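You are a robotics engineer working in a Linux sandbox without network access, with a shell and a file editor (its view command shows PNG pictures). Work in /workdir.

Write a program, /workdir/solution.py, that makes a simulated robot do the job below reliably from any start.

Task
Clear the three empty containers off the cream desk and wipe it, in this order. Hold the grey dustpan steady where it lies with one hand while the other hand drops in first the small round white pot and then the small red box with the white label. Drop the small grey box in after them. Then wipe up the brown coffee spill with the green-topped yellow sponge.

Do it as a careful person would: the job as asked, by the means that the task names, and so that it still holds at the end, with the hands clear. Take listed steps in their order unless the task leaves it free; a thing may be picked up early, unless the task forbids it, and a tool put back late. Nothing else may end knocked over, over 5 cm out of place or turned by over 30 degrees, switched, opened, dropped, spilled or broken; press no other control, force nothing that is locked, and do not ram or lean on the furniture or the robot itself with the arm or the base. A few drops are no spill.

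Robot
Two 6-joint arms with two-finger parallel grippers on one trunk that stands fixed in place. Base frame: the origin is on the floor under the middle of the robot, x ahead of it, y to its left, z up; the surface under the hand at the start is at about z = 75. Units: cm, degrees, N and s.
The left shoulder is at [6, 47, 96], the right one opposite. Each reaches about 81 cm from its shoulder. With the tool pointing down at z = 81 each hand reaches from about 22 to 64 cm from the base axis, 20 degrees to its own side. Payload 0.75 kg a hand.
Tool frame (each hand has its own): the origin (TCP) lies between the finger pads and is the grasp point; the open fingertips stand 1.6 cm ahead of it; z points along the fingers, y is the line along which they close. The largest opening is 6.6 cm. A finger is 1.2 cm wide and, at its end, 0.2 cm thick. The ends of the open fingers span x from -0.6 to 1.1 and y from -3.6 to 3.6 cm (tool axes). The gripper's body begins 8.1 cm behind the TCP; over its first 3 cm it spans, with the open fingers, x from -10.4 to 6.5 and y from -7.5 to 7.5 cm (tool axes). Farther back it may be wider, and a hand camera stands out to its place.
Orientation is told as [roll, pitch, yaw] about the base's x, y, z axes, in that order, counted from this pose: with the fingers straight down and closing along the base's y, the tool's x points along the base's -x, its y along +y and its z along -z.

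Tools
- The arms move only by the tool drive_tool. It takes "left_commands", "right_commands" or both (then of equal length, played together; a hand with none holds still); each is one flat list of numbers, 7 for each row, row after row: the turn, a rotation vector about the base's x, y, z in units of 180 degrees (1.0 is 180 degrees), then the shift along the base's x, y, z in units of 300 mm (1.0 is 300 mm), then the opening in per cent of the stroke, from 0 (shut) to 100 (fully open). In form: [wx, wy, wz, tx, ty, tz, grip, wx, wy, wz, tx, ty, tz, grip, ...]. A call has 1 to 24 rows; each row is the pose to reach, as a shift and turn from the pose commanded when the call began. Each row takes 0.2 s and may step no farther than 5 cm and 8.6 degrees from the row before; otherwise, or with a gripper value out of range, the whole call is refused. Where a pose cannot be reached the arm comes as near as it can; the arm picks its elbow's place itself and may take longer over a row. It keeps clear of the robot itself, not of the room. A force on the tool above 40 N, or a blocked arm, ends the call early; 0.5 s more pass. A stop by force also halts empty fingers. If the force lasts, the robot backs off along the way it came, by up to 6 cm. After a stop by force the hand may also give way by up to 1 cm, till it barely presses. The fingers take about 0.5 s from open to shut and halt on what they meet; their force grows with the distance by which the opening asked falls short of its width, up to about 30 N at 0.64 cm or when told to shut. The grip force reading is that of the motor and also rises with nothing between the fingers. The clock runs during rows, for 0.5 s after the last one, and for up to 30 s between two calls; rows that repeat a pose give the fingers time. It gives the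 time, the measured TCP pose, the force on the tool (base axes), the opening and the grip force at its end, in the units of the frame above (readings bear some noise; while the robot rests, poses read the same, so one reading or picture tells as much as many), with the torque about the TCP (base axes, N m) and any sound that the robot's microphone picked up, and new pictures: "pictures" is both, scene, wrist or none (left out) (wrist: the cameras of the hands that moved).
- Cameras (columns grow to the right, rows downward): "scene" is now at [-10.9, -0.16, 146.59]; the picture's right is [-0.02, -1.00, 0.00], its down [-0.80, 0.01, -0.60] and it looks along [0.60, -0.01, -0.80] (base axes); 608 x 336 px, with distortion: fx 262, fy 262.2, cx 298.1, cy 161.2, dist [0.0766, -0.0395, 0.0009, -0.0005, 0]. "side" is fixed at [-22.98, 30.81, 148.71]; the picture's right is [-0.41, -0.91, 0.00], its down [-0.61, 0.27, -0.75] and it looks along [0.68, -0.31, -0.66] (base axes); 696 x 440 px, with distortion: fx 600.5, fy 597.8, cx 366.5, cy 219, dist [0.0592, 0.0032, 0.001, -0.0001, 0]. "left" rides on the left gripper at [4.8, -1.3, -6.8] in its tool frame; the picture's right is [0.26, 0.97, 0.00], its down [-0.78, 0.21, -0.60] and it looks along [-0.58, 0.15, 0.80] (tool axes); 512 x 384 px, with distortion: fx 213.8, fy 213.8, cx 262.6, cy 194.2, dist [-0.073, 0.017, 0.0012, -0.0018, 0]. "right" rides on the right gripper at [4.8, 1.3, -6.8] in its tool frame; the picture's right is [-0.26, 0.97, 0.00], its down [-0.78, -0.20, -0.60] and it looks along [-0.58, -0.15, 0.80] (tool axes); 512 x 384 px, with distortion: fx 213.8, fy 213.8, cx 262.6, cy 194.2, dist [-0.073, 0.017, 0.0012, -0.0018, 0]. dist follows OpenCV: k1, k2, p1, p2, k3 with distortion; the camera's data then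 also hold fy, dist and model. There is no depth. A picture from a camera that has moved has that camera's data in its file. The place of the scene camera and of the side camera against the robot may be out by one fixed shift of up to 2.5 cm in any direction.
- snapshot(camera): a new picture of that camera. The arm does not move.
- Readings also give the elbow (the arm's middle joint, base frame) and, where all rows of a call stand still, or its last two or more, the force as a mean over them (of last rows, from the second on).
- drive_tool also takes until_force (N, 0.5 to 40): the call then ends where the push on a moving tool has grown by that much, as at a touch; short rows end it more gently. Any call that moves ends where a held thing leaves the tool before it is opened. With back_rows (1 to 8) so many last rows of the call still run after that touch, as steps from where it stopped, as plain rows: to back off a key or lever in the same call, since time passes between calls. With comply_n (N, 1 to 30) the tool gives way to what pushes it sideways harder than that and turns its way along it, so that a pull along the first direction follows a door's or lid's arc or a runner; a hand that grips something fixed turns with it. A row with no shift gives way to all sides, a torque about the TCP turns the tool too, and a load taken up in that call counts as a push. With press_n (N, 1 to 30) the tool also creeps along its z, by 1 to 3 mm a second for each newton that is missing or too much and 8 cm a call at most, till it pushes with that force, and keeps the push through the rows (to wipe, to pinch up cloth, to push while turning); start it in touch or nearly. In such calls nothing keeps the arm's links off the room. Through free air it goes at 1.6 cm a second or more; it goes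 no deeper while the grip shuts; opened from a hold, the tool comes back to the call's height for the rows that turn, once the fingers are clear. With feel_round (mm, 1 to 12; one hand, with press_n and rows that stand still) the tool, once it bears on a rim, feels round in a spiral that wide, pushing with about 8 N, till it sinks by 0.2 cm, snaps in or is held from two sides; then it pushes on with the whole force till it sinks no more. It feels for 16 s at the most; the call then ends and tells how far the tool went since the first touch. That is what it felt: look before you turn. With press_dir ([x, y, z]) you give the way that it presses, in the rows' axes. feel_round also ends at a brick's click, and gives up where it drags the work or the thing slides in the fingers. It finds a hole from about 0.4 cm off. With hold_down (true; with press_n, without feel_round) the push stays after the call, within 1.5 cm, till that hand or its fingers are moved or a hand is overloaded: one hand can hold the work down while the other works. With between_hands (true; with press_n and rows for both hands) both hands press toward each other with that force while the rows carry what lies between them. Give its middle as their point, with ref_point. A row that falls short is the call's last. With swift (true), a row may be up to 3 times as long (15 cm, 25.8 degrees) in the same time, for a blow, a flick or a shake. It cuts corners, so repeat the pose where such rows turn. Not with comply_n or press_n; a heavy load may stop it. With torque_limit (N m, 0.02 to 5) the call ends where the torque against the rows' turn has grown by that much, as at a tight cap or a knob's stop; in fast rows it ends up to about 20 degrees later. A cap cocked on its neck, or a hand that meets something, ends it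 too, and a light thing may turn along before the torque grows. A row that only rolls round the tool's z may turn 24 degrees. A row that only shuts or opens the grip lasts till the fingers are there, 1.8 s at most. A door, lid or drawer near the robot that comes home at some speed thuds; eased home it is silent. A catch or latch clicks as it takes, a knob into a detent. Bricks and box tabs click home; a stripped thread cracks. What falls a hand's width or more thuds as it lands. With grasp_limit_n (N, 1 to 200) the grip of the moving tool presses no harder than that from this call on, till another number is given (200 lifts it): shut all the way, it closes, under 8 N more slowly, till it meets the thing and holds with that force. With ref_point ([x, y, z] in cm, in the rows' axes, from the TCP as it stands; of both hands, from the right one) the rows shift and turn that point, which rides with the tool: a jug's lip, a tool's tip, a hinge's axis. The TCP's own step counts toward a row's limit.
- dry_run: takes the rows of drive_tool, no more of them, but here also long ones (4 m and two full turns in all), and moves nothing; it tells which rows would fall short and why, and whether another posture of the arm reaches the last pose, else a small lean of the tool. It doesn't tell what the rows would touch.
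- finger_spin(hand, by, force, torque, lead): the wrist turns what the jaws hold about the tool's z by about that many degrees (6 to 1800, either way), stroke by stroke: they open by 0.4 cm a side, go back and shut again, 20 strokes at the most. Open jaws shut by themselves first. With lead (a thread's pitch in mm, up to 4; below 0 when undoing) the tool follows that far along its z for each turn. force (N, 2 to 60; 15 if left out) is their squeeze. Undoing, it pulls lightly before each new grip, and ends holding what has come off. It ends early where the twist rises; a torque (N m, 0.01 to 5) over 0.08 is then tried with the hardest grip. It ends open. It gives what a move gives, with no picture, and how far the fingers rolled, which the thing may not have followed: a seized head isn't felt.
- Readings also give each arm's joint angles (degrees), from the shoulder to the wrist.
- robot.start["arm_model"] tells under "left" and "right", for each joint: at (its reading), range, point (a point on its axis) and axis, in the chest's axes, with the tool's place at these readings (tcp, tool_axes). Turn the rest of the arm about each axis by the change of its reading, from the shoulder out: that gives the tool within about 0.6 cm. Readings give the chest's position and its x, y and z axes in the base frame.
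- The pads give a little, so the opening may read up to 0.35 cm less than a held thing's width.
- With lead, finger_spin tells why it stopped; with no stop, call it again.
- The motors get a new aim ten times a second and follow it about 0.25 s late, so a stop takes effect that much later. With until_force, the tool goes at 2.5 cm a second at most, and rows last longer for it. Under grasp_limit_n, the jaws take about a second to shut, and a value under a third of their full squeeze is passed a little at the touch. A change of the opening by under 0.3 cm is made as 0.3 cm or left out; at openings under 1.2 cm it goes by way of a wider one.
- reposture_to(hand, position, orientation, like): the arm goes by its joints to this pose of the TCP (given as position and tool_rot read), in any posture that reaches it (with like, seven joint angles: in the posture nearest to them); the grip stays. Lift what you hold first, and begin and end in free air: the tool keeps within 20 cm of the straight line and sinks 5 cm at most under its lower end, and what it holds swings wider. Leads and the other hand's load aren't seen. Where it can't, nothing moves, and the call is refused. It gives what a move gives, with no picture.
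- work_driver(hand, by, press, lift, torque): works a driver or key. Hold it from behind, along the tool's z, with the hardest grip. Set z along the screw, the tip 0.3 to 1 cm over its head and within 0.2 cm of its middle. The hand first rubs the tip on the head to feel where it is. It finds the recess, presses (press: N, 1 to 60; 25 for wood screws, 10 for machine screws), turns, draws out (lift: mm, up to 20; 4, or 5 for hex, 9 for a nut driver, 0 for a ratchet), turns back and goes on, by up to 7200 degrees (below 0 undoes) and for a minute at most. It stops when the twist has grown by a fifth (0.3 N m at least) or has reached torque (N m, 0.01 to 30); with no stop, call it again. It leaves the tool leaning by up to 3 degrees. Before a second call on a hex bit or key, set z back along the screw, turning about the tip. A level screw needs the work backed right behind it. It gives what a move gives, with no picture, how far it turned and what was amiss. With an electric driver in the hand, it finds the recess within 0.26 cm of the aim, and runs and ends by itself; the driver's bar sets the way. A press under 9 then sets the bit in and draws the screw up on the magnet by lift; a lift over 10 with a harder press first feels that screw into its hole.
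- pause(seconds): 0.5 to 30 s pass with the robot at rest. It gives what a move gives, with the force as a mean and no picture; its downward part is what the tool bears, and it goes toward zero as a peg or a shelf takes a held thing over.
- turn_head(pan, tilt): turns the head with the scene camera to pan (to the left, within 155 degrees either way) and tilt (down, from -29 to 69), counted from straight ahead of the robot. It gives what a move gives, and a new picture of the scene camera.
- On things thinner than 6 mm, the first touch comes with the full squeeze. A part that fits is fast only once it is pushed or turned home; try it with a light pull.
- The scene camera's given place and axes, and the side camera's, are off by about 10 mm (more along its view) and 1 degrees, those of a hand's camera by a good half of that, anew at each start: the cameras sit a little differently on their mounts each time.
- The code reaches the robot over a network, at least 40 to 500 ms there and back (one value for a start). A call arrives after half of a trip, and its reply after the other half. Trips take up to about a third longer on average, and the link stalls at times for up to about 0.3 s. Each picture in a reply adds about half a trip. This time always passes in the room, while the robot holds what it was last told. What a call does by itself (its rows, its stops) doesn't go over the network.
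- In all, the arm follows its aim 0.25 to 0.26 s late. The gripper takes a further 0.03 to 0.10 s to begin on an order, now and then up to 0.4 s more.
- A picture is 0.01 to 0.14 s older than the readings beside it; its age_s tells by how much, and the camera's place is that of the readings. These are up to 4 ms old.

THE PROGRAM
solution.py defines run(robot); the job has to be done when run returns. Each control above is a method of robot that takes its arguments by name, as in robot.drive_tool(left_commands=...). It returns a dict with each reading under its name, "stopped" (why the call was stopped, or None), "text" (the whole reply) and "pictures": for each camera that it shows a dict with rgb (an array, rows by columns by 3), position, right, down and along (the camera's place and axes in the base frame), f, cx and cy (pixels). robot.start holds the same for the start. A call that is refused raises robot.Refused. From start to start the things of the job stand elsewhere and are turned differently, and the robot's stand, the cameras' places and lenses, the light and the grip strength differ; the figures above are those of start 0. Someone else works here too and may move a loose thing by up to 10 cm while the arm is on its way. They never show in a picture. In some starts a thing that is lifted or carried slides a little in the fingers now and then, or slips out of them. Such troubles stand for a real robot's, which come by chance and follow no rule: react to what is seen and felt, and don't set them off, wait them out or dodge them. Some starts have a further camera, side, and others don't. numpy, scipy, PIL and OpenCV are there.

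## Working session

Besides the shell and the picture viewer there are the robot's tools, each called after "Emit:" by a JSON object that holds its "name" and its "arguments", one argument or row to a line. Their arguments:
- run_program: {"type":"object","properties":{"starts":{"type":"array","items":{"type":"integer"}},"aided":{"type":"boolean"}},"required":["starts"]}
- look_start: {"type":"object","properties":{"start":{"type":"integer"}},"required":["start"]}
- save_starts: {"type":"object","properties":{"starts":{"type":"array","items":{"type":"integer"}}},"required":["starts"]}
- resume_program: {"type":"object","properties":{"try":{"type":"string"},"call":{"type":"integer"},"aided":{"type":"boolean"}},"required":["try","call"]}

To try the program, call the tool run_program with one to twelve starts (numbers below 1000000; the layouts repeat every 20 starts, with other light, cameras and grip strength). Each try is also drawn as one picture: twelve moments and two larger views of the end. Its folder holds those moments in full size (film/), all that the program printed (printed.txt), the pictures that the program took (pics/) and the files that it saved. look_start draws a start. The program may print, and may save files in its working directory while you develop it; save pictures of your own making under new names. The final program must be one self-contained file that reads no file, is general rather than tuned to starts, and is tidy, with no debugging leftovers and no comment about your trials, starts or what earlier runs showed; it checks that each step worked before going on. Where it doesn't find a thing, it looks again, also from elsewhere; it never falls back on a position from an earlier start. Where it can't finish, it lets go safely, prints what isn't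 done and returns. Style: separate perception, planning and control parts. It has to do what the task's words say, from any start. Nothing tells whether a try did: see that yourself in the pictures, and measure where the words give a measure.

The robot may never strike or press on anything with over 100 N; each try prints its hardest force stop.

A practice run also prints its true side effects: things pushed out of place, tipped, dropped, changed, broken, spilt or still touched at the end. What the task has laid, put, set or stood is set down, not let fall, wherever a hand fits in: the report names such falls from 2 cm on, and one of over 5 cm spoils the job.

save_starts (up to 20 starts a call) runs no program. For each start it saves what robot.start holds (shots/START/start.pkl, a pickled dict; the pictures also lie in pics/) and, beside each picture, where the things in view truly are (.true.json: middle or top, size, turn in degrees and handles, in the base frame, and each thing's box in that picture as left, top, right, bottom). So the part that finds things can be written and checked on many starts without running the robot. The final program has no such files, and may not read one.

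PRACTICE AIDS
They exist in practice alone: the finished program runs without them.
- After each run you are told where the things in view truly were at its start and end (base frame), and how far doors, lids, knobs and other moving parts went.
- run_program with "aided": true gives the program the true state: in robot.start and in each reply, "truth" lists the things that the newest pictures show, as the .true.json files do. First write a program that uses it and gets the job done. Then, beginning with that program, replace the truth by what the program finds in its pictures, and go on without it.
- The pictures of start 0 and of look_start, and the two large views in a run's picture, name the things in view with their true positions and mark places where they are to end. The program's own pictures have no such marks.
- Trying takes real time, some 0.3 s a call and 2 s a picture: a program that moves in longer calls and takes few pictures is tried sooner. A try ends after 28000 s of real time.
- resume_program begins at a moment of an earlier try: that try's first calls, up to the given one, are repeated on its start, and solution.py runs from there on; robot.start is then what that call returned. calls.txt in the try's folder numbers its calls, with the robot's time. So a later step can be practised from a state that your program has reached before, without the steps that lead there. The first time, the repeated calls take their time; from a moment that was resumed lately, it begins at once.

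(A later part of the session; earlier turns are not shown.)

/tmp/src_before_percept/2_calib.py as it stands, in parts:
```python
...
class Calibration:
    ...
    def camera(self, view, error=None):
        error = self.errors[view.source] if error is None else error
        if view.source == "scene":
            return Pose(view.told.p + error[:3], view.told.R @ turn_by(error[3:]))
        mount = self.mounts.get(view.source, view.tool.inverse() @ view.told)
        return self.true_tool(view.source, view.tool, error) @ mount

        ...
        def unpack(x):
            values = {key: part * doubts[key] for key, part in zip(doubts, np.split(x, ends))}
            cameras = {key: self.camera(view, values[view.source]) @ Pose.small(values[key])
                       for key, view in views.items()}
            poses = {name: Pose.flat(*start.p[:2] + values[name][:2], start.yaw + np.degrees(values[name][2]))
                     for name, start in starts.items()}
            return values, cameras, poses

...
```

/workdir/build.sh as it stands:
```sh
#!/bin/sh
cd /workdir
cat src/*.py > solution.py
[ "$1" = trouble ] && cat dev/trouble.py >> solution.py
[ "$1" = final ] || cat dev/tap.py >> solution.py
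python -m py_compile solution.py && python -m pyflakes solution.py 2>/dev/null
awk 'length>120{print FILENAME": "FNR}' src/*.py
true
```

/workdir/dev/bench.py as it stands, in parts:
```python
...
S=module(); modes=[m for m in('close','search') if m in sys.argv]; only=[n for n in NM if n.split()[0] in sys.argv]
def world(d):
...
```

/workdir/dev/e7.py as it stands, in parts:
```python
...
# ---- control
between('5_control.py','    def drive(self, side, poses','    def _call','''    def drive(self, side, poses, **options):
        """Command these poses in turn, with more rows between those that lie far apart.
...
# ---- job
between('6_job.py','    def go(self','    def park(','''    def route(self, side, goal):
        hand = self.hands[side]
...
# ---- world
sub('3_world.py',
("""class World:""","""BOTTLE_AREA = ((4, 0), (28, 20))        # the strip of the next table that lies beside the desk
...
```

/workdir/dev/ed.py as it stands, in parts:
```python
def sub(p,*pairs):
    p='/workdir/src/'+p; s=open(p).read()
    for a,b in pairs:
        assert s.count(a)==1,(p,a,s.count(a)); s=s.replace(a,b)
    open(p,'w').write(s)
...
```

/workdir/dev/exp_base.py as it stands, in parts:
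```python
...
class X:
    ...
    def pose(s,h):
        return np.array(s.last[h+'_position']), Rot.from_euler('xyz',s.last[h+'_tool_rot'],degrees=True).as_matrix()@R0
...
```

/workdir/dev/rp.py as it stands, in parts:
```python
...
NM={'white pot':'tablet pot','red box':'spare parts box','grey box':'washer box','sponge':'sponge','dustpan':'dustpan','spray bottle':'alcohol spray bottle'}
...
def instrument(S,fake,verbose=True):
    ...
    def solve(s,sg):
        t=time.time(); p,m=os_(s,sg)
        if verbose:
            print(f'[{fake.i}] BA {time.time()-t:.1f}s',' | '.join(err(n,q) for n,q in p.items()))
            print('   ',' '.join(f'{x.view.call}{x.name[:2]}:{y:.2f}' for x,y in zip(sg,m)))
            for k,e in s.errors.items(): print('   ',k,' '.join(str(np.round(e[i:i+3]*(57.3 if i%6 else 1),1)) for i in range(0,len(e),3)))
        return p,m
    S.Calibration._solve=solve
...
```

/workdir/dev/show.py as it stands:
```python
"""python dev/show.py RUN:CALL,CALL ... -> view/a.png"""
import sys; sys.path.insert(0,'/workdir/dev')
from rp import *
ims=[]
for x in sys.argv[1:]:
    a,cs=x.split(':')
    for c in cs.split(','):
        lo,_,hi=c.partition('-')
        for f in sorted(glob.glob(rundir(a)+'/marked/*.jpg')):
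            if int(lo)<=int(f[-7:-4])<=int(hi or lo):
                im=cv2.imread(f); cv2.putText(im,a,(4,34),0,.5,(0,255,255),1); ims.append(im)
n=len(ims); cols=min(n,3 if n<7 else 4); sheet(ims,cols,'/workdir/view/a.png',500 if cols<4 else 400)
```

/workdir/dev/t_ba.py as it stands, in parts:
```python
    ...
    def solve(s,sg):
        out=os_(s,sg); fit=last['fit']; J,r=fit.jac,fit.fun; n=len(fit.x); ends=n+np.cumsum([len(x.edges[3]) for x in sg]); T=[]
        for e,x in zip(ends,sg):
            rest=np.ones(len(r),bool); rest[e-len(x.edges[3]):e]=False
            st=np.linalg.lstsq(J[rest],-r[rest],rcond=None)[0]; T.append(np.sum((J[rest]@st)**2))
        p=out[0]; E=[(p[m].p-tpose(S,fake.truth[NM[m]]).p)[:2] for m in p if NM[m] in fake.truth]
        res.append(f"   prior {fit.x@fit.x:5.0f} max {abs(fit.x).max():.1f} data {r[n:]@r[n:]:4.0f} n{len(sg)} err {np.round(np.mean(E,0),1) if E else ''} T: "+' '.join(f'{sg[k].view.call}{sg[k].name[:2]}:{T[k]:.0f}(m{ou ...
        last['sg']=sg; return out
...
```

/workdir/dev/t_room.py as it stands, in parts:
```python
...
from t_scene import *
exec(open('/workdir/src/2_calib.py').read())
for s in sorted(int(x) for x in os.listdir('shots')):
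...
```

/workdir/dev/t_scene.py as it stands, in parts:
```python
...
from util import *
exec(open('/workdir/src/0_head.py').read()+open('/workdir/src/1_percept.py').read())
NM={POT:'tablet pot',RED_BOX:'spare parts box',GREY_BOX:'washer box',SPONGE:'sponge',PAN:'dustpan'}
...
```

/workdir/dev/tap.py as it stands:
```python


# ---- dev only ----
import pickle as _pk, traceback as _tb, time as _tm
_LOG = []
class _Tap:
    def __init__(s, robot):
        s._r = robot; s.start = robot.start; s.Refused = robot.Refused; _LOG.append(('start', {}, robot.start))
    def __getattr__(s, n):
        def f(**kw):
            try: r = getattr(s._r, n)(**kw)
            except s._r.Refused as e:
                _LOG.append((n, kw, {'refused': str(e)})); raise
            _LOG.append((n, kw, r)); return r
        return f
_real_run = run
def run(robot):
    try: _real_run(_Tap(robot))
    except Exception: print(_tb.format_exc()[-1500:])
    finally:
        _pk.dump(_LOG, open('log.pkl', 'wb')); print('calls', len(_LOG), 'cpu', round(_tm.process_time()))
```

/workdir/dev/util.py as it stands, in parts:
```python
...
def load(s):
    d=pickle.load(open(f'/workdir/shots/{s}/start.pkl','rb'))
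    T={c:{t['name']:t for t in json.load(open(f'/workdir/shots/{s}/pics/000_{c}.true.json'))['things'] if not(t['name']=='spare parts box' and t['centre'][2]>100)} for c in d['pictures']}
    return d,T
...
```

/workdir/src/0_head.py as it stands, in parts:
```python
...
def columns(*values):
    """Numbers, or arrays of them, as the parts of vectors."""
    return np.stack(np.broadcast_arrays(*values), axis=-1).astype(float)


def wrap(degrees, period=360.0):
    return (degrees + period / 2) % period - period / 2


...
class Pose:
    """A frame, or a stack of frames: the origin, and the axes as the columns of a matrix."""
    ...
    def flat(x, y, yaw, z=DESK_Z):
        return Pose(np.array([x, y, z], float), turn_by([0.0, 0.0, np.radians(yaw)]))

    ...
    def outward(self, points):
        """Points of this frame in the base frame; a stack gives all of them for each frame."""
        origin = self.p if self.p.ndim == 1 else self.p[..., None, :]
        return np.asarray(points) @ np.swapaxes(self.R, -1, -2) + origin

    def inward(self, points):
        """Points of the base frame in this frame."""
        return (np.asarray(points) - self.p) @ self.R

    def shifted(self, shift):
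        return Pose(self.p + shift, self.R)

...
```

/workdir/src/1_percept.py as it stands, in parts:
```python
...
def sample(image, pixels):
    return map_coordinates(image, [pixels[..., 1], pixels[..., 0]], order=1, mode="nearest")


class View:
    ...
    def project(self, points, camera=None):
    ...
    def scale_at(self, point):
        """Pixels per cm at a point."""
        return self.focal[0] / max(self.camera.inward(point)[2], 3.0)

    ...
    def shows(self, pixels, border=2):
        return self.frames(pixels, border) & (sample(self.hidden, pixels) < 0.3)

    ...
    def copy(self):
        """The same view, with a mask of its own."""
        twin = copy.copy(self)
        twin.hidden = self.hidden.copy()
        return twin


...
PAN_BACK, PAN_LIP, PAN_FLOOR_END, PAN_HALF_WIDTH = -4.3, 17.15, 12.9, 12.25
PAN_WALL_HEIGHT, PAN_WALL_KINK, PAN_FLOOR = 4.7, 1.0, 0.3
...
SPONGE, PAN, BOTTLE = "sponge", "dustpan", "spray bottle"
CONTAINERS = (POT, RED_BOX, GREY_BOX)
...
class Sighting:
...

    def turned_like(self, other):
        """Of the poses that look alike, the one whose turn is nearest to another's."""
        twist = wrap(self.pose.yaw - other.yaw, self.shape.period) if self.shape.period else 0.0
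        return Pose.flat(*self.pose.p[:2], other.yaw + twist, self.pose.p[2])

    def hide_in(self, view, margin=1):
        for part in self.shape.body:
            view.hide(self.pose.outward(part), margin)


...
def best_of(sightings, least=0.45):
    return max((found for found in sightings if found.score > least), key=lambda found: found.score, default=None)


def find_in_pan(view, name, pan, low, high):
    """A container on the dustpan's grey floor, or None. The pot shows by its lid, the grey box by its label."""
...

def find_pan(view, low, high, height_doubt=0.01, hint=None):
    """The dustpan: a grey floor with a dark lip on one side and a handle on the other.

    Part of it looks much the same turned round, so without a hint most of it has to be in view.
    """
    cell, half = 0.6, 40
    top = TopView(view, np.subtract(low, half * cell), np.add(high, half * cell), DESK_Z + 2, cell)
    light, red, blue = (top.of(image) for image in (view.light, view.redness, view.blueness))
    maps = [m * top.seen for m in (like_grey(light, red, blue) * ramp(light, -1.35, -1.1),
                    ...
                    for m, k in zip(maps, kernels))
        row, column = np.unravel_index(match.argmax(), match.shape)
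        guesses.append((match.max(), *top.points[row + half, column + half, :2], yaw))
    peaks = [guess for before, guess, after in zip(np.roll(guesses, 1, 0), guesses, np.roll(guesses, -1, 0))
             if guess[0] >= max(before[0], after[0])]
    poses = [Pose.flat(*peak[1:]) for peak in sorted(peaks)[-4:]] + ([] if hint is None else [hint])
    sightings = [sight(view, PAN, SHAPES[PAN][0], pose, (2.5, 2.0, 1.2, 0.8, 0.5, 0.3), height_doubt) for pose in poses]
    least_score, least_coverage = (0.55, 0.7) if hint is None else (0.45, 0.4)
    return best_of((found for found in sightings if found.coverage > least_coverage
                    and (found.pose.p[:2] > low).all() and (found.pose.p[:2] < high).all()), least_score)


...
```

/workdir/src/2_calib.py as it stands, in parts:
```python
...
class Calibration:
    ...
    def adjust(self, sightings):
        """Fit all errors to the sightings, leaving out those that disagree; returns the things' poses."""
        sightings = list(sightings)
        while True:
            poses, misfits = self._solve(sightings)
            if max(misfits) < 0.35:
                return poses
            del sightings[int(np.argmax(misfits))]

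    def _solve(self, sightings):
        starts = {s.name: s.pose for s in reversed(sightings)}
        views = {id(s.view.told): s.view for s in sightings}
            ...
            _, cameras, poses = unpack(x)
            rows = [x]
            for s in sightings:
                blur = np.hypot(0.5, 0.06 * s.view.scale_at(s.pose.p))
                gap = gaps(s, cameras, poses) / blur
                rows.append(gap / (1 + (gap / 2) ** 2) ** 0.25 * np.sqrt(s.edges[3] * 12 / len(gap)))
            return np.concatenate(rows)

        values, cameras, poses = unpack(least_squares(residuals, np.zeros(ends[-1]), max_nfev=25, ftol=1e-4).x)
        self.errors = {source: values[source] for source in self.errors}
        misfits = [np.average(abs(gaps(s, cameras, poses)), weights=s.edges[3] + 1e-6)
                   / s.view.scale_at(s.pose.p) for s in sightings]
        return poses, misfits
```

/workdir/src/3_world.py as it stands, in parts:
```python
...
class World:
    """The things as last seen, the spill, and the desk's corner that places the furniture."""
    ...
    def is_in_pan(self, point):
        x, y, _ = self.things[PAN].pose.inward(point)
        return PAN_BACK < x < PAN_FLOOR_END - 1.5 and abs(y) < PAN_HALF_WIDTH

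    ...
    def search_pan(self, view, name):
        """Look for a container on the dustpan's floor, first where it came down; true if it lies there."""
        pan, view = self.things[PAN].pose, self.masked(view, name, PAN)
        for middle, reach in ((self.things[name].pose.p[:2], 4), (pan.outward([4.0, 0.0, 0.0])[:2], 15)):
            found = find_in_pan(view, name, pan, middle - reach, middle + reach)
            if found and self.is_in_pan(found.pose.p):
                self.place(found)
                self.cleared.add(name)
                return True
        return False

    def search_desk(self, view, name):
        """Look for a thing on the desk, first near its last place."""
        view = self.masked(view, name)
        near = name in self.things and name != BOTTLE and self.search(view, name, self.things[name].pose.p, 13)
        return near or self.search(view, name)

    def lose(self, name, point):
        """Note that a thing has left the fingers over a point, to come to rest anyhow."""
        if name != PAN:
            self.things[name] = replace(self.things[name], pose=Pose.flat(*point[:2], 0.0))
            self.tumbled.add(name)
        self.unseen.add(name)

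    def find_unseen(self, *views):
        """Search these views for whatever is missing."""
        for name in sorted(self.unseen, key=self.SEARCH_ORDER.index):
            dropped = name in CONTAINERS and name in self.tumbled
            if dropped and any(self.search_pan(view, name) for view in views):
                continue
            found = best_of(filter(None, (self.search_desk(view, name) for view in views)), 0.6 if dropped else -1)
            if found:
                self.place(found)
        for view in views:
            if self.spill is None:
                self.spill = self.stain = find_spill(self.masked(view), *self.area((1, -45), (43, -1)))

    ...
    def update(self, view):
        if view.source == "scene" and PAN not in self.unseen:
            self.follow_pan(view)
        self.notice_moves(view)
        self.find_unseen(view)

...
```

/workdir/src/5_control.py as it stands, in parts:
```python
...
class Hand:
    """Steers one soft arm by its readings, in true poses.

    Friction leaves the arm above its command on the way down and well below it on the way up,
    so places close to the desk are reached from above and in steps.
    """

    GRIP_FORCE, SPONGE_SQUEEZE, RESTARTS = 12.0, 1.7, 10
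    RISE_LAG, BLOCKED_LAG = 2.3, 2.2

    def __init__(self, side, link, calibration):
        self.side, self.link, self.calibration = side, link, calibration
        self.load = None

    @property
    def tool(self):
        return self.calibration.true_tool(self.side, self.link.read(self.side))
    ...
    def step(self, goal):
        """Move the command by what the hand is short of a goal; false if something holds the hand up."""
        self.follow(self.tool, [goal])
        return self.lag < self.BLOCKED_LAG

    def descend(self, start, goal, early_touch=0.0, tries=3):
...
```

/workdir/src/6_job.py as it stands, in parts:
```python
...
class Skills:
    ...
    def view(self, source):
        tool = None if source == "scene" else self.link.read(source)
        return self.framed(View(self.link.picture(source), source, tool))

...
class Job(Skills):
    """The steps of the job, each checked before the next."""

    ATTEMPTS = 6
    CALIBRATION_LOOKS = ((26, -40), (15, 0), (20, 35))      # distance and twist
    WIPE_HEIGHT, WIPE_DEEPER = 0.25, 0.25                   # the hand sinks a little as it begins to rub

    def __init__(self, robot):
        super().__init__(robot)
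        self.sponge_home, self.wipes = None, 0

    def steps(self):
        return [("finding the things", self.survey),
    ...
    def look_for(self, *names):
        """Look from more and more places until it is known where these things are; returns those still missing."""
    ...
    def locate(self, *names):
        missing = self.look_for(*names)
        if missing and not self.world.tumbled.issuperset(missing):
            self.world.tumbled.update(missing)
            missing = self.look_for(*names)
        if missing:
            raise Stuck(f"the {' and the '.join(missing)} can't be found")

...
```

```bash
cd /workdir && grep -A4 'BA ' runs/020_start49/trace.txt | tail -5 | cut -c1-200; grep -B1 -A0 'place scene' runs/020_start49/trace.txt | head -8; sleep 400; awk '/^[0-9]/{n=$0} /prior/{split($0,a,"T: "); split(a[2],b,/[:(]/); if (b[2]+0>10 || $2+0>50) print n, $0}' /tmp/ba.txt | cut -c1-180; grep -c '^[0-9]' /tmp/ba.txt
```

```text
[23] BA 1.9s white e+0.1,+0.3,+0.0,+0 | spong e+0.1,+0.6,+0.0,+1 | grey  e+0.3,+0.7,+0.0,+1 | dustp e+0.6,+0.1,+0.0,+1 | red b e-0.0,+0.2,+0.0,+1
    5du:0.12 5re:0.11 5sp:0.08 5gr:0.11 5wh:0.16 7re:0.03 7sp:0.03 7gr:0.04 7wh:0.07 9sp:0.02 9gr:0.05 9wh:0.03 11sp:0.02 11gr:0.04 11wh:0.04 13du:0.08 16du:0.05 16re:0.03 16wh:0.07 18du:0.04 18re:0.0
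    scene [-0.7  1.   2. ] [-0.1 -0.1 -0.7]
    left [ 0.2  0.1 -0.1] [ 0.6 -0.4  1.4] [-0.1  0.3 -0.1] [ 2.9  0.6 -0.2]
    right [ 0.  -0.2 -0.1] [ 0.2 -0.1  1.2] [-0.2 -0.2  0.3] [ 7.9 -0.9 -2.1]
  4 r n12 t  10  25.1 -35.1 113.8 lag  0.4  0.2  0.6 F 8 6 7 op 6.59 g0 _t<go  
[5] place scene dustp e-0.2,-0.4,-0.0,+0 s0.74 c1.00  
[5] place scene spray e+0.2,-0.8,-0.0,+0 s0.73 c1.00  
[5] place scene red b e-0.1,-1.0,-0.0,+0 s0.74 c1.00  
[5] place scene spong e-0.4,-1.0,-0.0,+1 s0.96 c1.00  
[5] place scene grey  e-0.4,-0.8,-0.0,-3 s0.74 c1.00  
[5] place scene white e-0.5,-1.0,-0.0,+0 s0.82 c1.00  
--
20.41    prior   141 max 4.7 data  157 n29 err [-3.1  1.6] T: 13du:132(m0.16,s0.55,c0.68) 7re:8(m0.03,s0.74,c0.66) 9sp:6(m0.04,s0.97,c1.00)
20.41    prior   140 max 4.7 data  102 n28 err [-3.1  1.6] T: 13du:131(m0.16,s0.55,c0.68) 9sp:6(m0.04,s0.97,c1.00) 7re:6(m0.03,s0.74,c0.66)
20.41    prior   154 max 5.0 data  128 n30 err [-3.4  1.3] T: 13du:142(m0.27,s0.57,c0.78) 16du:8(m0.08,s0.62,c0.81) 16re:6(m0.03,s0.88,c0.68)
20.49    prior    90 max 4.9 data  115 n28 err [0.1 0.3] T: 16du:10(m0.09,s0.88,c0.83) 22sp:6(m0.09,s0.79,c1.00) 13du:5(m0.06,s0.70,c0.60)
20.49    prior    96 max 5.6 data   82 n28 err [0.2 0.4] T: 18re:7(m0.04,s0.66,c1.00) 22sp:5(m0.04,s0.92,c1.00) 16du:3(m0.05,s0.95,c0.82)
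20.66    prior    34 max 1.8 data   89 n27 err [ 0.4 -0.1] T: 13du:11(m0.19,s0.64,c0.60) 22wh:9(m0.05,s0.74,c1.00) 22gr:4(m0.05,s0.87,c1.00)
20.66    prior    37 max 1.9 data  114 n27 err [ 0.3 -0.1] T: 13du:12(m0.14,s0.72,c0.61) 22wh:10(m0.05,s0.80,c1.00) 13gr:4(m0.03,s0.81,c0.59)
19.14    prior    33 max 1.9 data   99 n26 err [ 0.5 -0.1] T: 18du:11(m0.13,s0.80,c0.56) 22gr:5(m0.07,s0.87,c1.00) 22wh:3(m0.04,s0.78,c1.00)
19.19    prior    35 max 2.0 data   90 n26 err [-0.1 -0.5] T: 13du:16(m0.11,s0.75,c0.70) 22wh:10(m0.05,s0.78,c1.00) 11wh:4(m0.04,s0.67,c1.00)
19.19    prior    36 max 1.9 data   79 n26 err [-0.  -0.6] T: 13du:16(m0.07,s0.73,c0.68) 22wh:11(m0.04,s0.80,c1.00) 11wh:4(m0.03,s0.68,c1.00)
19.45    prior     9 max 1.1 data  103 n29 err [ 0.4 -0. ] T: 7re:11(m0.07,s0.90,c0.73) 5re:8(m0.16,s0.86,c1.00) 5du:5(m0.12,s0.83,c1.00)
19.46    prior    39 max 2.2 data  107 n28 err [ 0.3 -0.1] T: 13du:15(m0.25,s0.65,c0.69) 22wh:12(m0.05,s0.78,c1.00) 22gr:7(m0.04,s0.93,c1.00)
24
```

```bash
cd /workdir && cat dev/bench.py | head -60; cat dev/ed.py; ls data | wc -l
```

```text
"""python dev/bench.py [close] [search] [runs...] : perception against the truth"""
import sys; sys.path.insert(0,'/workdir/dev')
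from rp import *
cv2.setNumThreads(1)
S=module(); modes=[m for m in('close','search') if m in sys.argv]; only=[n for n in NM if n.split()[0] in sys.argv]
def world(d):
    v=S.View(d['pic'],d['source']); v.camera=S.Pose(*d['camera']); v.hidden=d['hidden'].astype(np.float32)
    w=S.World(); w.corner=d['corner']
    for n,k in NM.items():
        if k in d['truth']:
            t=d['truth'][k]; w.place(S.Sighting(n,S.SHAPES[n][0],tpose(S,t),v))
    for n in list(w.things):
        if n in S.CONTAINERS and w.is_in_pan(w.things[n].pose.p): w.cleared.add(n)
    w.balance(v)
    return v,w
def resting(d,w,n):
    t=d['truth'].get(NM[n]); return t and n not in w.cleared and n not in d['held'] and abs(t['centre'][2]-75-S.SHAPES[n][0].size[2]/2)<0.2
def good(p,th,tol):
    per=th.shape.period; e=np.linalg.norm((p.p-th.pose.p)[:2]); return e<tol and (not per or abs(S.wrap(p.yaw-th.pose.yaw,per))<9),e
def shown(v,w,n):
    th=w.things[n]; m=w.masked(v,n,*(w.cleared if n==S.PAN else ())); pts=th.pose.outward(np.vstack(th.shape.body))
    return (m.shows(m.project(pts))&(m.camera.inward(pts)[:,2]>3)).mean()
def one(f):
    res=[]; rng=np.random.default_rng(0)
    for d in pickle.load(open(f,'rb')):
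        if d['corner'] is None: continue
        v,w=world(d)
        for n in only or (*S.CONTAINERS,S.SPONGE,S.PAN):
            if not resting(d,w,n): continue
            th=w.things[n]; sh=shown(v,w,n); aim=th.pose.outward([-11,0,5]) if n==S.PAN else th.middle; loc=v.camera.inward(aim); trials=[]
            if 'close' in modes and n!=S.PAN and v.source!='scene' and np.linalg.norm(loc)<24 and loc[2]>0.88*np.linalg.norm(loc) and sh>(0.15 if n==S.PAN else 0.7):
                for k in range(3):
                    e=rng.normal(0,[.45,.45,3]); exp=S.Pose.flat(*th.pose.p[:2]+e[:2],th.pose.yaw+e[2]*bool(th.shape.period))
                    p=w.close_up(v,n,exp); trials.append(('close',p,th.shape))
            if 'search' in modes and np.linalg.norm(loc)<(150 if v.source=='scene' else 42) and sh>(0.6 if n==S.PAN else 0.95):
                s=w.search(w.masked(v,n,*(w.cleared if n==S.PAN else ())),n); trials.append(('s_'+('scene' if v.source=='scene' else 'hand'),s and s.pose,th.shape))
            for kind,p,shape in trials:
                ok,e=(False,np.nan) if p is None else good(p,th,1.2 if kind=='close' else 1.8); im=None
                if not ok:
                    im=d['pic']['rgb'][:,:,::-1].copy(); u=v.project(aim[None])[0]; r=int(np.clip(v.scale_at(aim)*(24 if n==S.PAN else 7),20,190)); f_=240/(2*r)
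                    im=cv2.warpAffine(im,np.array([[f_,0,120-f_*u[0]],[0,f_,120-f_*u[1]]]),(240,240),flags=cv2.INTER_CUBIC)
                    if p is not None:
                        for q in S.outline(v,shape.parts,p).pixels: cv2.circle(im,tuple(((q-u)*f_+120).clip(-999,999).astype(int).tolist()),1,(255,0,255),-1)
                    cv2.putText(im,f"{d['run']}/{d['call']} {kind} {n[:4]}",(2,12),0,.42,(0,255,255),1)
                res.append((kind,n,'ok' if ok else 'none' if p is None else 'WRONG',e,im))
    return res
if __name__=='__main__':
    from multiprocessing import Pool
    runs=[a for a in sys.argv[1:] if a[0].isdigit()]; t=time.time()
    files=[f for f in sorted(glob.glob('/workdir/data/*.pkl')) if not runs or any(os.path.basename(f).startswith(r+'.') for r in runs)]
    with Pool(2) as p: R=sum(p.map(one,files,1),[])
    for k,n in sorted({r[:2] for r in R}):
        rs=[r for r in R if r[:2]==(k,n)]; es=[r[3] for r in rs if r[2]=='ok'] or [0]
        print(f'{k:8s}{n:10s}',{s:sum(r[2]==s for r in rs) for s in('ok','none','WRONG')},f'err {np.median(es):.2f} {np.max(es):.2f}')
    bad=[r[4] for r in sorted(R,key=lambda r:r[2]) if r[4] is not None]; print(len(bad),'bad',round(time.time()-t),'s')
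    if bad: sheet(bad[:28],7,'/workdir/view/bad.png',220)
def sub(p,*pairs):
    p='/workdir/src/'+p; s=open(p).read()
    for a,b in pairs:
        assert s.count(a)==1,(p,a,s.count(a)); s=s.replace(a,b)
    open(p,'w').write(s)
def between(p,a,b,new):
    p='/workdir/src/'+p; s=open(p).read(); i=s.index(a); j=s.index(b,i) if b else len(s); open(p,'w').write(s[:i]+new+s[j:])
41
```

```bash
cd /workdir && export OMP_NUM_THREADS=1 OPENBLAS_NUM_THREADS=1; pkill -f t_ba.py; cp -r src /tmp/src_020; cat > /tmp/e.py <<'E'
import sys; sys.path.insert(0,'/workdir/dev')
from ed import *
sub('1_percept.py',
('''def find_pan(view, low, high''','''def lip_contrast(view, pan):
    """How much darker the dustpan's lip is than the floor behind it; infinite where that can't be seen."""
    lip, floor = (view.project(pan.outward(columns(PAN_FLOOR_END + x, np.arange(-10, 11), PAN_FLOOR))) for x in (2, -2))
    shown = view.shows(lip) & view.shows(floor)
    return np.median((sample(view.light, floor) - sample(view.light, lip))[shown]) if shown.sum() > 5 else np.inf


def find_pan(view, low, high'''))
E
python /tmp/e.py; cat > /tmp/t.py <<'E'
import sys; sys.path.insert(0,'/workdir/dev')
sys.argv=['x']
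from bench import *
def f(fn):
    out=[]
    for d in pickle.load(open(fn,'rb')):
        if d['corner'] is None or 'dustpan' not in d['truth'] or d['run']=='20.41': continue
        if d['source']!='scene' and d['call']>23: continue
        v,w=world(d); p=w.things[S.PAN].pose
        if v.camera.inward(p.p)[2]<5: continue
        out.append((d['run'],d['call'],d['source'],S.lip_contrast(v,p),S.lip_contrast(v,p.shifted(-4.2*p.R[:,0]))))
    return out
from multiprocessing import Pool
with Pool(2) as p: R=sum(p.map(f,sorted(glob.glob('/workdir/data/*.pkl'))),[])
for sc in (True,False):
    a=np.array([r[3:] for r in R if (r[2]=='scene')==sc]); 
    for k in(0,1): x=a[:,k][np.isfinite(a[:,k])]; print(sc,k,len(x),np.round(np.percentile(x,[0,1,5,50,95,99,100]),2))
print([r for r in R if r[3]<0.3])
E
python /tmp/t.py
```

```text
True 0 492 [0.47 0.59 0.68 0.87 1.   1.05 1.22]
True 1 494 [-0.22 -0.18 -0.11 -0.03  0.03  0.1   0.38]
False 0 192 [0.68 0.72 0.75 0.93 1.01 1.02 1.12]
False 1 201 [-0.19 -0.18 -0.14 -0.03  0.02  0.04  0.05]
[]
```

```bash
cd /workdir && export OMP_NUM_THREADS=1 OPENBLAS_NUM_THREADS=1; cat > /tmp/e.py <<'E'
import sys; sys.path.insert(0,'/workdir/dev')
from ed import *
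sub('1_percept.py',
('''    return best_of((found for found in sightings if found.coverage > least_coverage
''','''    return best_of((found for found in sightings
                    if found.coverage > least_coverage and lip_contrast(view, found.pose) > 0.35
'''),
('''    def turned_like(self, other):
        """Of the poses that look alike, the one whose turn is nearest to another's."""
        twist = wrap(self.pose.yaw - other.yaw, self.shape.period) if self.shape.period else 0.0
''','''    def turned_like(self, other):
        """Of the poses that take up the same room, the one whose turn is nearest to another's."""
        period = self.shape.period if self.name == PAN else min(self.shape.period, 180.0)
        twist = wrap(self.pose.yaw - other.yaw, period) if period else 0.0
'''))
sub('2_calib.py',
('''            poses, misfits = self._solve(sightings)
            if max(misfits) < 0.35:
                return poses
            del sightings[int(np.argmax(misfits))]

    def _solve(self, sightings):
''','''            poses, misfits, pulls = self._solve(sightings)
            faults = np.maximum(misfits / 0.35, pulls / 30)
            if faults.max() < 1:
                return poses
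            del sightings[faults.argmax()]

    @staticmethod
    def _pull(fit, rows):
        """By how much the rest of a least squares fit would improve without some of its rows."""
        slopes, residuals = np.delete(fit.jac, rows, axis=0), np.delete(fit.fun, rows)
        return np.sum((slopes @ np.linalg.solve(slopes.T @ slopes, slopes.T @ residuals)) ** 2)

    def _solve(self, sightings):
        """The things' poses and, for each sighting, its misfit in cm and how hard it pulls on the rest."""
'''),
('''        values, cameras, poses = unpack(least_squares(residuals, np.zeros(ends[-1]), max_nfev=25, ftol=1e-4).x)
''','''        fit = least_squares(residuals, np.zeros(ends[-1]), max_nfev=25, ftol=1e-4)
        values, cameras, poses = unpack(fit.x)
'''),
('''        return poses, misfits
''','''        bounds = np.cumsum([len(fit.x)] + [len(s.edges[3]) for s in sightings])
        return poses, np.array(misfits), np.array([self._pull(fit, slice(a, b)) for a, b in zip(bounds, bounds[1:])])
'''))
sub('5_control.py',
("RISE_LAG, BLOCKED_LAG = 2.3, 2.2","RISE_LAG, BLOCKED_LAG, BLOCKED_FORCE = 2.3, 2.2, 9.0"),
("        return self.lag < self.BLOCKED_LAG\n",'''        return self.lag < self.BLOCKED_LAG or self.link.readings[f"{self.side}_force"][2] < self.BLOCKED_FORCE
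'''))
sub('3_world.py',
('''            dropped = name in CONTAINERS and name in self.tumbled
            if dropped and any(self.search_pan(view, name) for view in views):
                continue
            found = best_of(filter(None, (self.search_desk(view, name) for view in views)), 0.6 if dropped else -1)
''','''            dropped = name in CONTAINERS and name in self.tumbled
            over_pan = dropped and name in self.things and self.is_in_pan(self.things[name].pose.p)
            if over_pan and any(self.search_pan(view, name) for view in views):
                continue
            found = best_of(filter(None, (self.search_desk(view, name) for view in views)), 0.6 if dropped else -1)
'''))
E
python /tmp/e.py; sed -i 's/t=time.time(); p,m=os_(s,sg)/t=time.time(); out=os_(s,sg); p,m=out[:2]/; s/^        return p,m$/        return out/' dev/rp.py; grep -n "out=os_\|return out" dev/rp.py; python dev/t_ba.py 20.41
```

```text
61:        t=time.time(); out=os_(s,sg); p,m=out[:2]
66:        return out
89:    return out
20.41
   prior    28 max 2.1 data  128 n28 err [-0.2  0.2] T: 7re:5(m0.02,s0.74,c0.66) 16re:3(m0.02,s0.91,c0.69) 5du:2(m0.12,s0.75,c1.00)
   prior    28 max 2.0 data   73 n27 err [-0.2  0.2] T: 7re:5(m0.02,s0.74,c0.66) 16re:3(m0.02,s0.91,c0.69) 5du:2(m0.12,s0.75,c1.00)
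   prior    27 max 2.0 data   61 n26 err [-0.2  0.2] T: 7re:4(m0.02,s0.74,c0.66) 16re:3(m0.02,s0.91,c0.69) 16du:2(m0.05,s0.61,c0.81)
   prior    29 max 2.0 data   94 n30 err [ 0.  -0.1] T: 16re:5(m0.02,s0.86,c0.68) 7re:4(m0.03,s0.74,c0.66) 16du:2(m0.05,s0.63,c0.81)
   prior    29 max 2.0 data   81 n29 err [ 0.  -0.1] T: 16re:5(m0.02,s0.86,c0.68) 7re:4(m0.03,s0.74,c0.66) 16du:2(m0.05,s0.63,c0.81)
```

```bash
cd /workdir && export OMP_NUM_THREADS=1 OPENBLAS_NUM_THREADS=1; cat > /tmp/e.py <<'E'
import sys; sys.path.insert(0,'/workdir/dev')
from ed import *
sub('3_world.py',
('''            over_pan = dropped and name in self.things and self.is_in_pan(self.things[name].pose.p)
''','''            over_pan = dropped and self.things.keys() >= {name, PAN} and self.is_in_pan(self.things[name].pose.p)
'''),
('''    def find_unseen(self, *views):
''','''    def widen_search(self, name):
        """Allow that a missing container may have tumbled, even into the dustpan."""
        self.tumbled.add(name)
        if name in CONTAINERS and self.things.keys() >= {name, PAN}:
            self.lose(name, self.things[PAN].pose.p)

    def find_unseen(self, *views):
'''))
sub('6_job.py',
('''        if missing and not self.world.tumbled.issuperset(missing):
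            self.world.tumbled.update(missing)
            missing = self.look_for(*names)
        if missing:
''','''        for name in missing:
            self.world.widen_search(name)
        missing = missing and self.look_for(*names)
        if missing:
'''),
("    ATTEMPTS = 6\n","    ATTEMPTS = 8\n"))
E
python /tmp/e.py; ./build.sh trouble; sed -n '/^169/,$p' runs/020_start66/trace.txt | head -0; grep -n "place\|Setback\|let fall" runs/020_start66/trace.txt | tail -12;  grep -n "place\|Setback\|let fall\|close" runs/020_start43/trace.txt | tail -22
```

```text
9:[5] place scene spong e+2.4,+0.5,-0.0,+0 s0.99 c1.00  
10:[5] place scene grey  e+2.5,+0.6,-0.0,-4 s0.85 c1.00  
11:[5] place scene white e+2.0,+0.5,-0.0,+0 s0.73 c1.00  
65:[63] place left white e+0.1,-0.9,+0.3,+0 s0.57 c1.00  
69:[66] place left red b e+0.5,-0.1,-0.0,-2 s0.95 c0.88  
70:Setback: the red box is not where it was.
93:[90] place left red b e+0.2,-0.0,+0.3,+0 s0.81 c0.63  
121:[120] place left grey  e+10.5,+7.8,+0.3,+37 s0.51 c0.54  
137:let fall at [45.9 21.1 81.6]
140:Setback: the sponge is not held.
142:[140] place scene spong e+0.7,+0.2,-0.0,+1 s1.00 c0.89  
175:[173] place scene spong e+0.7,+0.1,-0.0,-1 s0.99 c1.00  
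48:[47] close left white pot ('white e+0.0,-0.2,-0.0,+0', 'vs exp', array([-0.13,  0.03,  0.01]), 0.0)
57:let fall at [54.3 12.5 86.6]
59:Setback: the white pot is not held.
61:[58] place scene white e+0.3,-0.2,-0.0,+0 s0.88 c1.00 (5.0, 3.4, 3.4) 
68:[70] close left white pot None
69:[70] place left white e+0.5,-0.4,-0.3,+0 s0.82 c1.00 (5.0, 3.4, 3.4) 
70:Setback: the white pot is not where it was.
76:[81] place left white e+0.4,-0.1,-0.0,+0 s0.84 c1.00 (5.0, 3.4, 3.4) 
79:[84] close left white pot ('white e+0.2,-0.3,-0.2,+0', 'vs exp', array([-0.17, -0.25, -0.18]), -1.4)
84:[89] close left white pot ('white e+0.2,-0.3,-0.0,+0', 'vs exp', array([ 0.  , -0.02,  0.18]), 0.5)
101:[106] place left white e-0.3,-0.2,+0.3,+0 s0.69 c1.00  
104:[109] close left red box None
105:[109] place left red b e-0.0,-0.1,-0.0,+0 s0.87 c1.00  
106:Setback: the red box is not where it was.
108:[112] close left red box ('red b e+0.1,-0.1,-0.1,-0', 'vs exp', array([ 0.13, -0.07, -0.12]), -0.7)
113:[117] close left red box ('red b e+0.0,-0.1,-0.0,-1', 'vs exp', array([-0.1 ,  0.04,  0.08]), -0.3)
129:[133] place left red b e+0.1,-0.1,+0.3,-0 s0.86 c1.00  
135:[140] close left grey box ('grey  e+0.3,-0.2,+0.2,+0', 'vs exp', array([-0.36, -0.25,  0.17]), -0.0)
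140:[145] close left grey box ('grey  e+0.3,-0.2,+0.3,+0', 'vs exp', array([-0.01, -0.05,  0.09]), 0.2)
156:[162] place left grey  e+0.2,-0.3,+0.3,+0 s0.94 c1.00  
158:[165] close left sponge ('spong e+0.3,-0.2,+0.0,+0', 'vs exp', array([-0.3 ,  0.09,  0.01]), -9.7)
163:[170] close left sponge ('spong e+0.3,-0.2,+0.1,+0', 'vs exp', array([-0.08, -0.03,  0.06]), -0.0)
```

```bash
cd /workdir && export OMP_NUM_THREADS=1 OPENBLAS_NUM_THREADS=1; python dev/show.py 20.66:90,120,121 20.54:87,169 20.43:165
```

```text
(no output)
```

View /workdir/view/a.png

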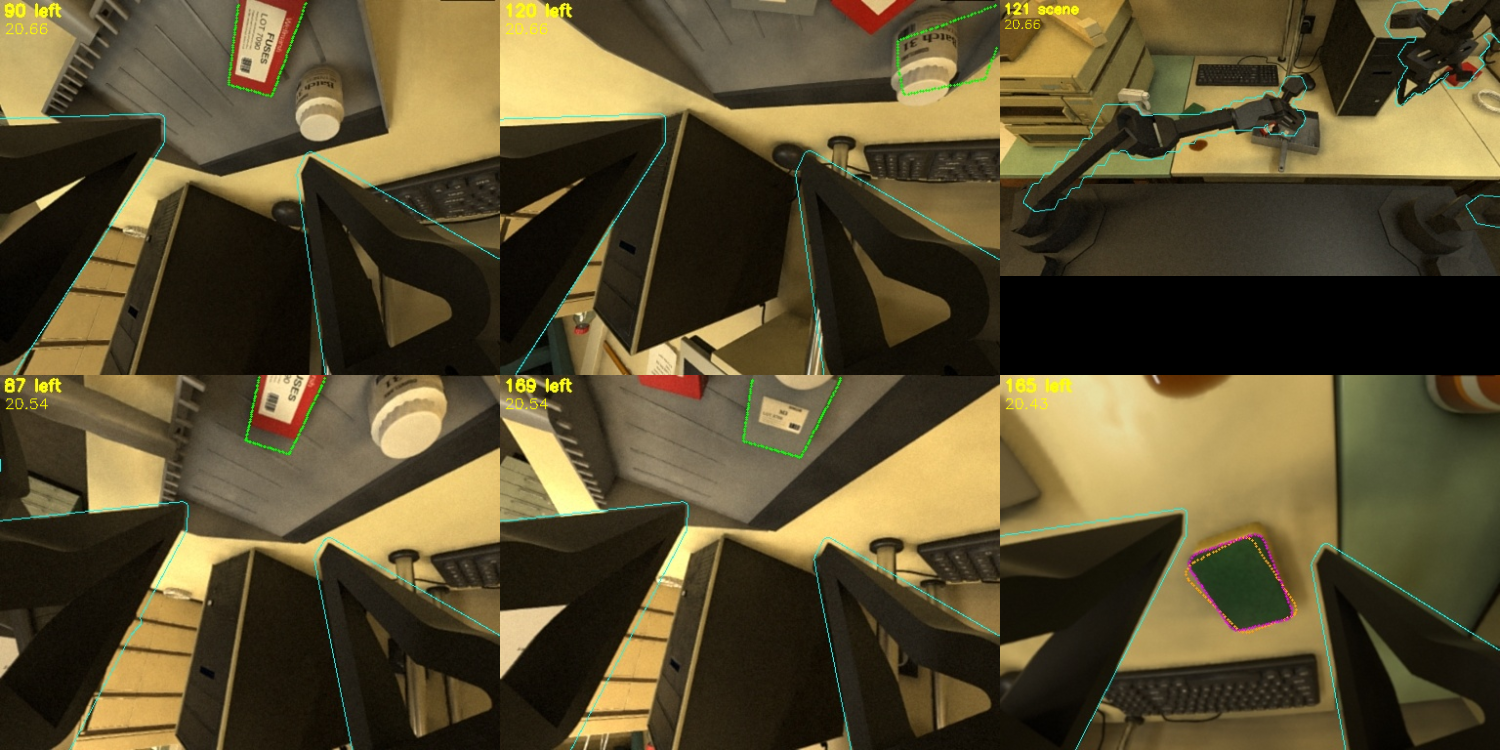

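```bash
cd /workdir && export OMP_NUM_THREADS=1 OPENBLAS_NUM_THREADS=1; cat dev/t_inpan.py
```

```text
import sys; sys.path.insert(0,'/workdir/dev')
from rp import *
S0=module(rundir(11)); fake=Fake(log(11)); V=instrument(S0,fake,False); S0.run(fake); V={v.call:v for v in V}
S=module(); ims=[]
pan=S.Pose.flat(38.0,-11.9,22)
for c,n in ((58,S.POT),(110,S.POT),(110,S.RED_BOX),(165,S.GREY_BOX),(84,S.POT),(141,S.RED_BOX),(221,S.GREY_BOX),(141,S.GREY_BOX),(58,S.GREY_BOX),(21,S.POT),(14,S.POT),(14,S.GREY_BOX)):
    if c not in V: continue
    v=V[c]; v.__class__=S.View; v=v.copy()
    if n==S.GREY_BOX and c>50: S.Sighting(S.POT,S.SHAPES[S.POT][0],S.Pose.flat(38.5,-.7,0,75.3) if c>100 else S.Pose.flat(39.5,-1.9,0,75.3),v).hide_in(v)
    m=pan.outward([4,0,0])[:2]
    f=S.find_in_pan(v,n,pan,m-15,m+15); im=v.bgr.copy()
    print(c,n,f and (f.pose.p.round(1),round(f.pose.yaw),round(f.score,2),f.shape.size))
    if f: draw(S,im,v,f.shape,f.pose)
    ims.append(im)
sheet(ims,4,'view/t.png',480)
```

```bash
cd /workdir && export OMP_NUM_THREADS=1 OPENBLAS_NUM_THREADS=1; cat > dev/t_inpan.py <<'E'
import sys; sys.path.insert(0,'/workdir/dev')
from bench import *
def f(fn):
    out=[]; rng=np.random.default_rng(0)
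    for d in pickle.load(open(fn,'rb')):
        if d['corner'] is None or 'dustpan' not in d['truth'] or d['run']=='20.41' or d['held'] not in([],['dustpan']): continue
        v,w=world(d)
        if not w.cleared or any(d['truth'][NM[n]]['centre'][2]>79 for n in w.cleared): continue
        pan=w.things[S.PAN].pose; mid=pan.outward([4,0,0])
        if not v.shows(v.project(mid[None]),-60).any() or v.camera.inward(mid)[2]<5 or (d['source']!='scene' and np.linalg.norm(v.camera.p-mid)>30): continue
        if d['source']=='scene' and rng.random()>0.3: continue
        order=[n for n in S.CONTAINERS if n in w.cleared]; last=order[-1]; nxt=[n for n in S.CONTAINERS if n not in w.cleared][:1]
        for n in order: w.things[n].pose=S.Pose.flat(*(w.things[n].pose.p[:2]+rng.normal(0,.5,2)),w.things[n].pose.yaw,75.3)
        for n in nxt+[last]:
            u=S.copy.deepcopy; W=S.World(); W.corner=w.corner; W.things=dict(w.things); W.unseen=set(); W.cleared=set(w.cleared)-{n}
            if n not in W.things: continue
            true=W.things[n].pose.p; spot=true if n==last else pan.outward([rng.uniform(0,8),rng.uniform(-9,9),0])
            W.lose(n,spot); ok=W.search_pan(v,n); t=W.things[n]
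            out.append((n,'in' if n==last else 'absent','none' if not ok else 'ok' if n==last and np.linalg.norm((t.pose.p-true)[:2])<3 else 'WRONG',d['run'],d['call'],round(t.score,2),d['source']=='scene'))
    return out
from multiprocessing import Pool
with Pool(2) as p: R=sum(p.map(f,sorted(glob.glob('/workdir/data/19*.pkl')+glob.glob('/workdir/data/20*.pkl')),1),[])
for k in sorted({(r[6],)+r[:2] for r in R}): print(k,{s:sum((r[6],)+r[:2]==k and r[2]==s for r in R) for s in('ok','none','WRONG')})
print([r for r in R if r[2]=='WRONG'])
E
python dev/t_inpan.py; cat > /tmp/e.py <<'E'
import sys; sys.path.insert(0,'/workdir/dev')
from ed import *
sub('3_world.py',
('''        for middle, reach in ((self.things[name].pose.p[:2], 4), (pan.outward([4.0, 0.0, 0.0])[:2], 15)):
            found = find_in_pan(view, name, pan, middle - reach, middle + reach)
            if found and self.is_in_pan(found.pose.p):
''','''        for other in map(self.things.get, self.cleared):
            other.hide_in(view, 0.6 * view.scale_at(other.middle))
        for middle, reach, least in ((self.things[name].pose.p, 4, 0.45), (pan.outward([4.0, 0.0, 0.0]), 15, 0.6)):
            found = find_in_pan(view, name, pan, middle[:2] - reach, middle[:2] + reach)
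            if found and found.score > least and self.is_in_pan(found.pose.p):
'''))
E
python /tmp/e.py; python dev/t_inpan.py
```

```text
(False, 'grey box', 'absent') {'ok': 0, 'none': 17, 'WRONG': 4}
(False, 'grey box', 'in') {'ok': 18, 'none': 12, 'WRONG': 1}
(False, 'red box', 'absent') {'ok': 0, 'none': 28, 'WRONG': 0}
(False, 'red box', 'in') {'ok': 20, 'none': 0, 'WRONG': 1}
(False, 'white pot', 'in') {'ok': 24, 'none': 2, 'WRONG': 2}
(True, 'grey box', 'absent') {'ok': 0, 'none': 15, 'WRONG': 0}
(True, 'grey box', 'in') {'ok': 7, 'none': 6, 'WRONG': 0}
(True, 'red box', 'absent') {'ok': 0, 'none': 1, 'WRONG': 0}
(True, 'red box', 'in') {'ok': 15, 'none': 0, 'WRONG': 0}
(True, 'white pot', 'in') {'ok': 1, 'none': 0, 'WRONG': 0}
[('grey box', 'absent', 'WRONG', '19.14', 87, np.float64(0.49), False), ('grey box', 'in', 'WRONG', '19.17', 141, np.float64(0.47), False), ('grey box', 'absent', 'WRONG', '20.43', 133, np.float64(0.46), False), ('grey box', 'absent', 'WRONG', '20.49', 91, np.float64(0.64), False), ('white pot', 'in', 'WRONG', '20.54', 66, np.float64(0.68), False), ('white pot', 'in', 'WRONG', '20.54', 71, np.float64(0.7), False), ('red box', 'in', 'WRONG', '20.54', 87, np.float64(0.65), False), ('grey box', 'absent', 'WRONG', '20.57', 117, np.float64(0.71), False)]
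(False, 'grey box', 'absent') {'ok': 0, 'none': 20, 'WRONG': 1}
(False, 'grey box', 'in') {'ok': 17, 'none': 14, 'WRONG': 0}
(False, 'red box', 'absent') {'ok': 0, 'none': 28, 'WRONG': 0}
(False, 'red box', 'in') {'ok': 20, 'none': 0, 'WRONG': 1}
(False, 'white pot', 'in') {'ok': 24, 'none': 2, 'WRONG': 2}
(True, 'grey box', 'absent') {'ok': 0, 'none': 15, 'WRONG': 0}
(True, 'grey box', 'in') {'ok': 7, 'none': 6, 'WRONG': 0}
(True, 'red box', 'absent') {'ok': 0, 'none': 1, 'WRONG': 0}
(True, 'red box', 'in') {'ok': 15, 'none': 0, 'WRONG': 0}
(True, 'white pot', 'in') {'ok': 1, 'none': 0, 'WRONG': 0}
[('grey box', 'absent', 'WRONG', '20.49', 91, np.float64(0.64), False), ('white pot', 'in', 'WRONG', '20.54', 66, np.float64(0.68), False), ('white pot', 'in', 'WRONG', '20.54', 71, np.float64(0.7), False), ('red box', 'in', 'WRONG', '20.54', 87, np.float64(0.65), False)]
```

```bash
cd /workdir && ./build.sh trouble
```

```text
(no output)
```

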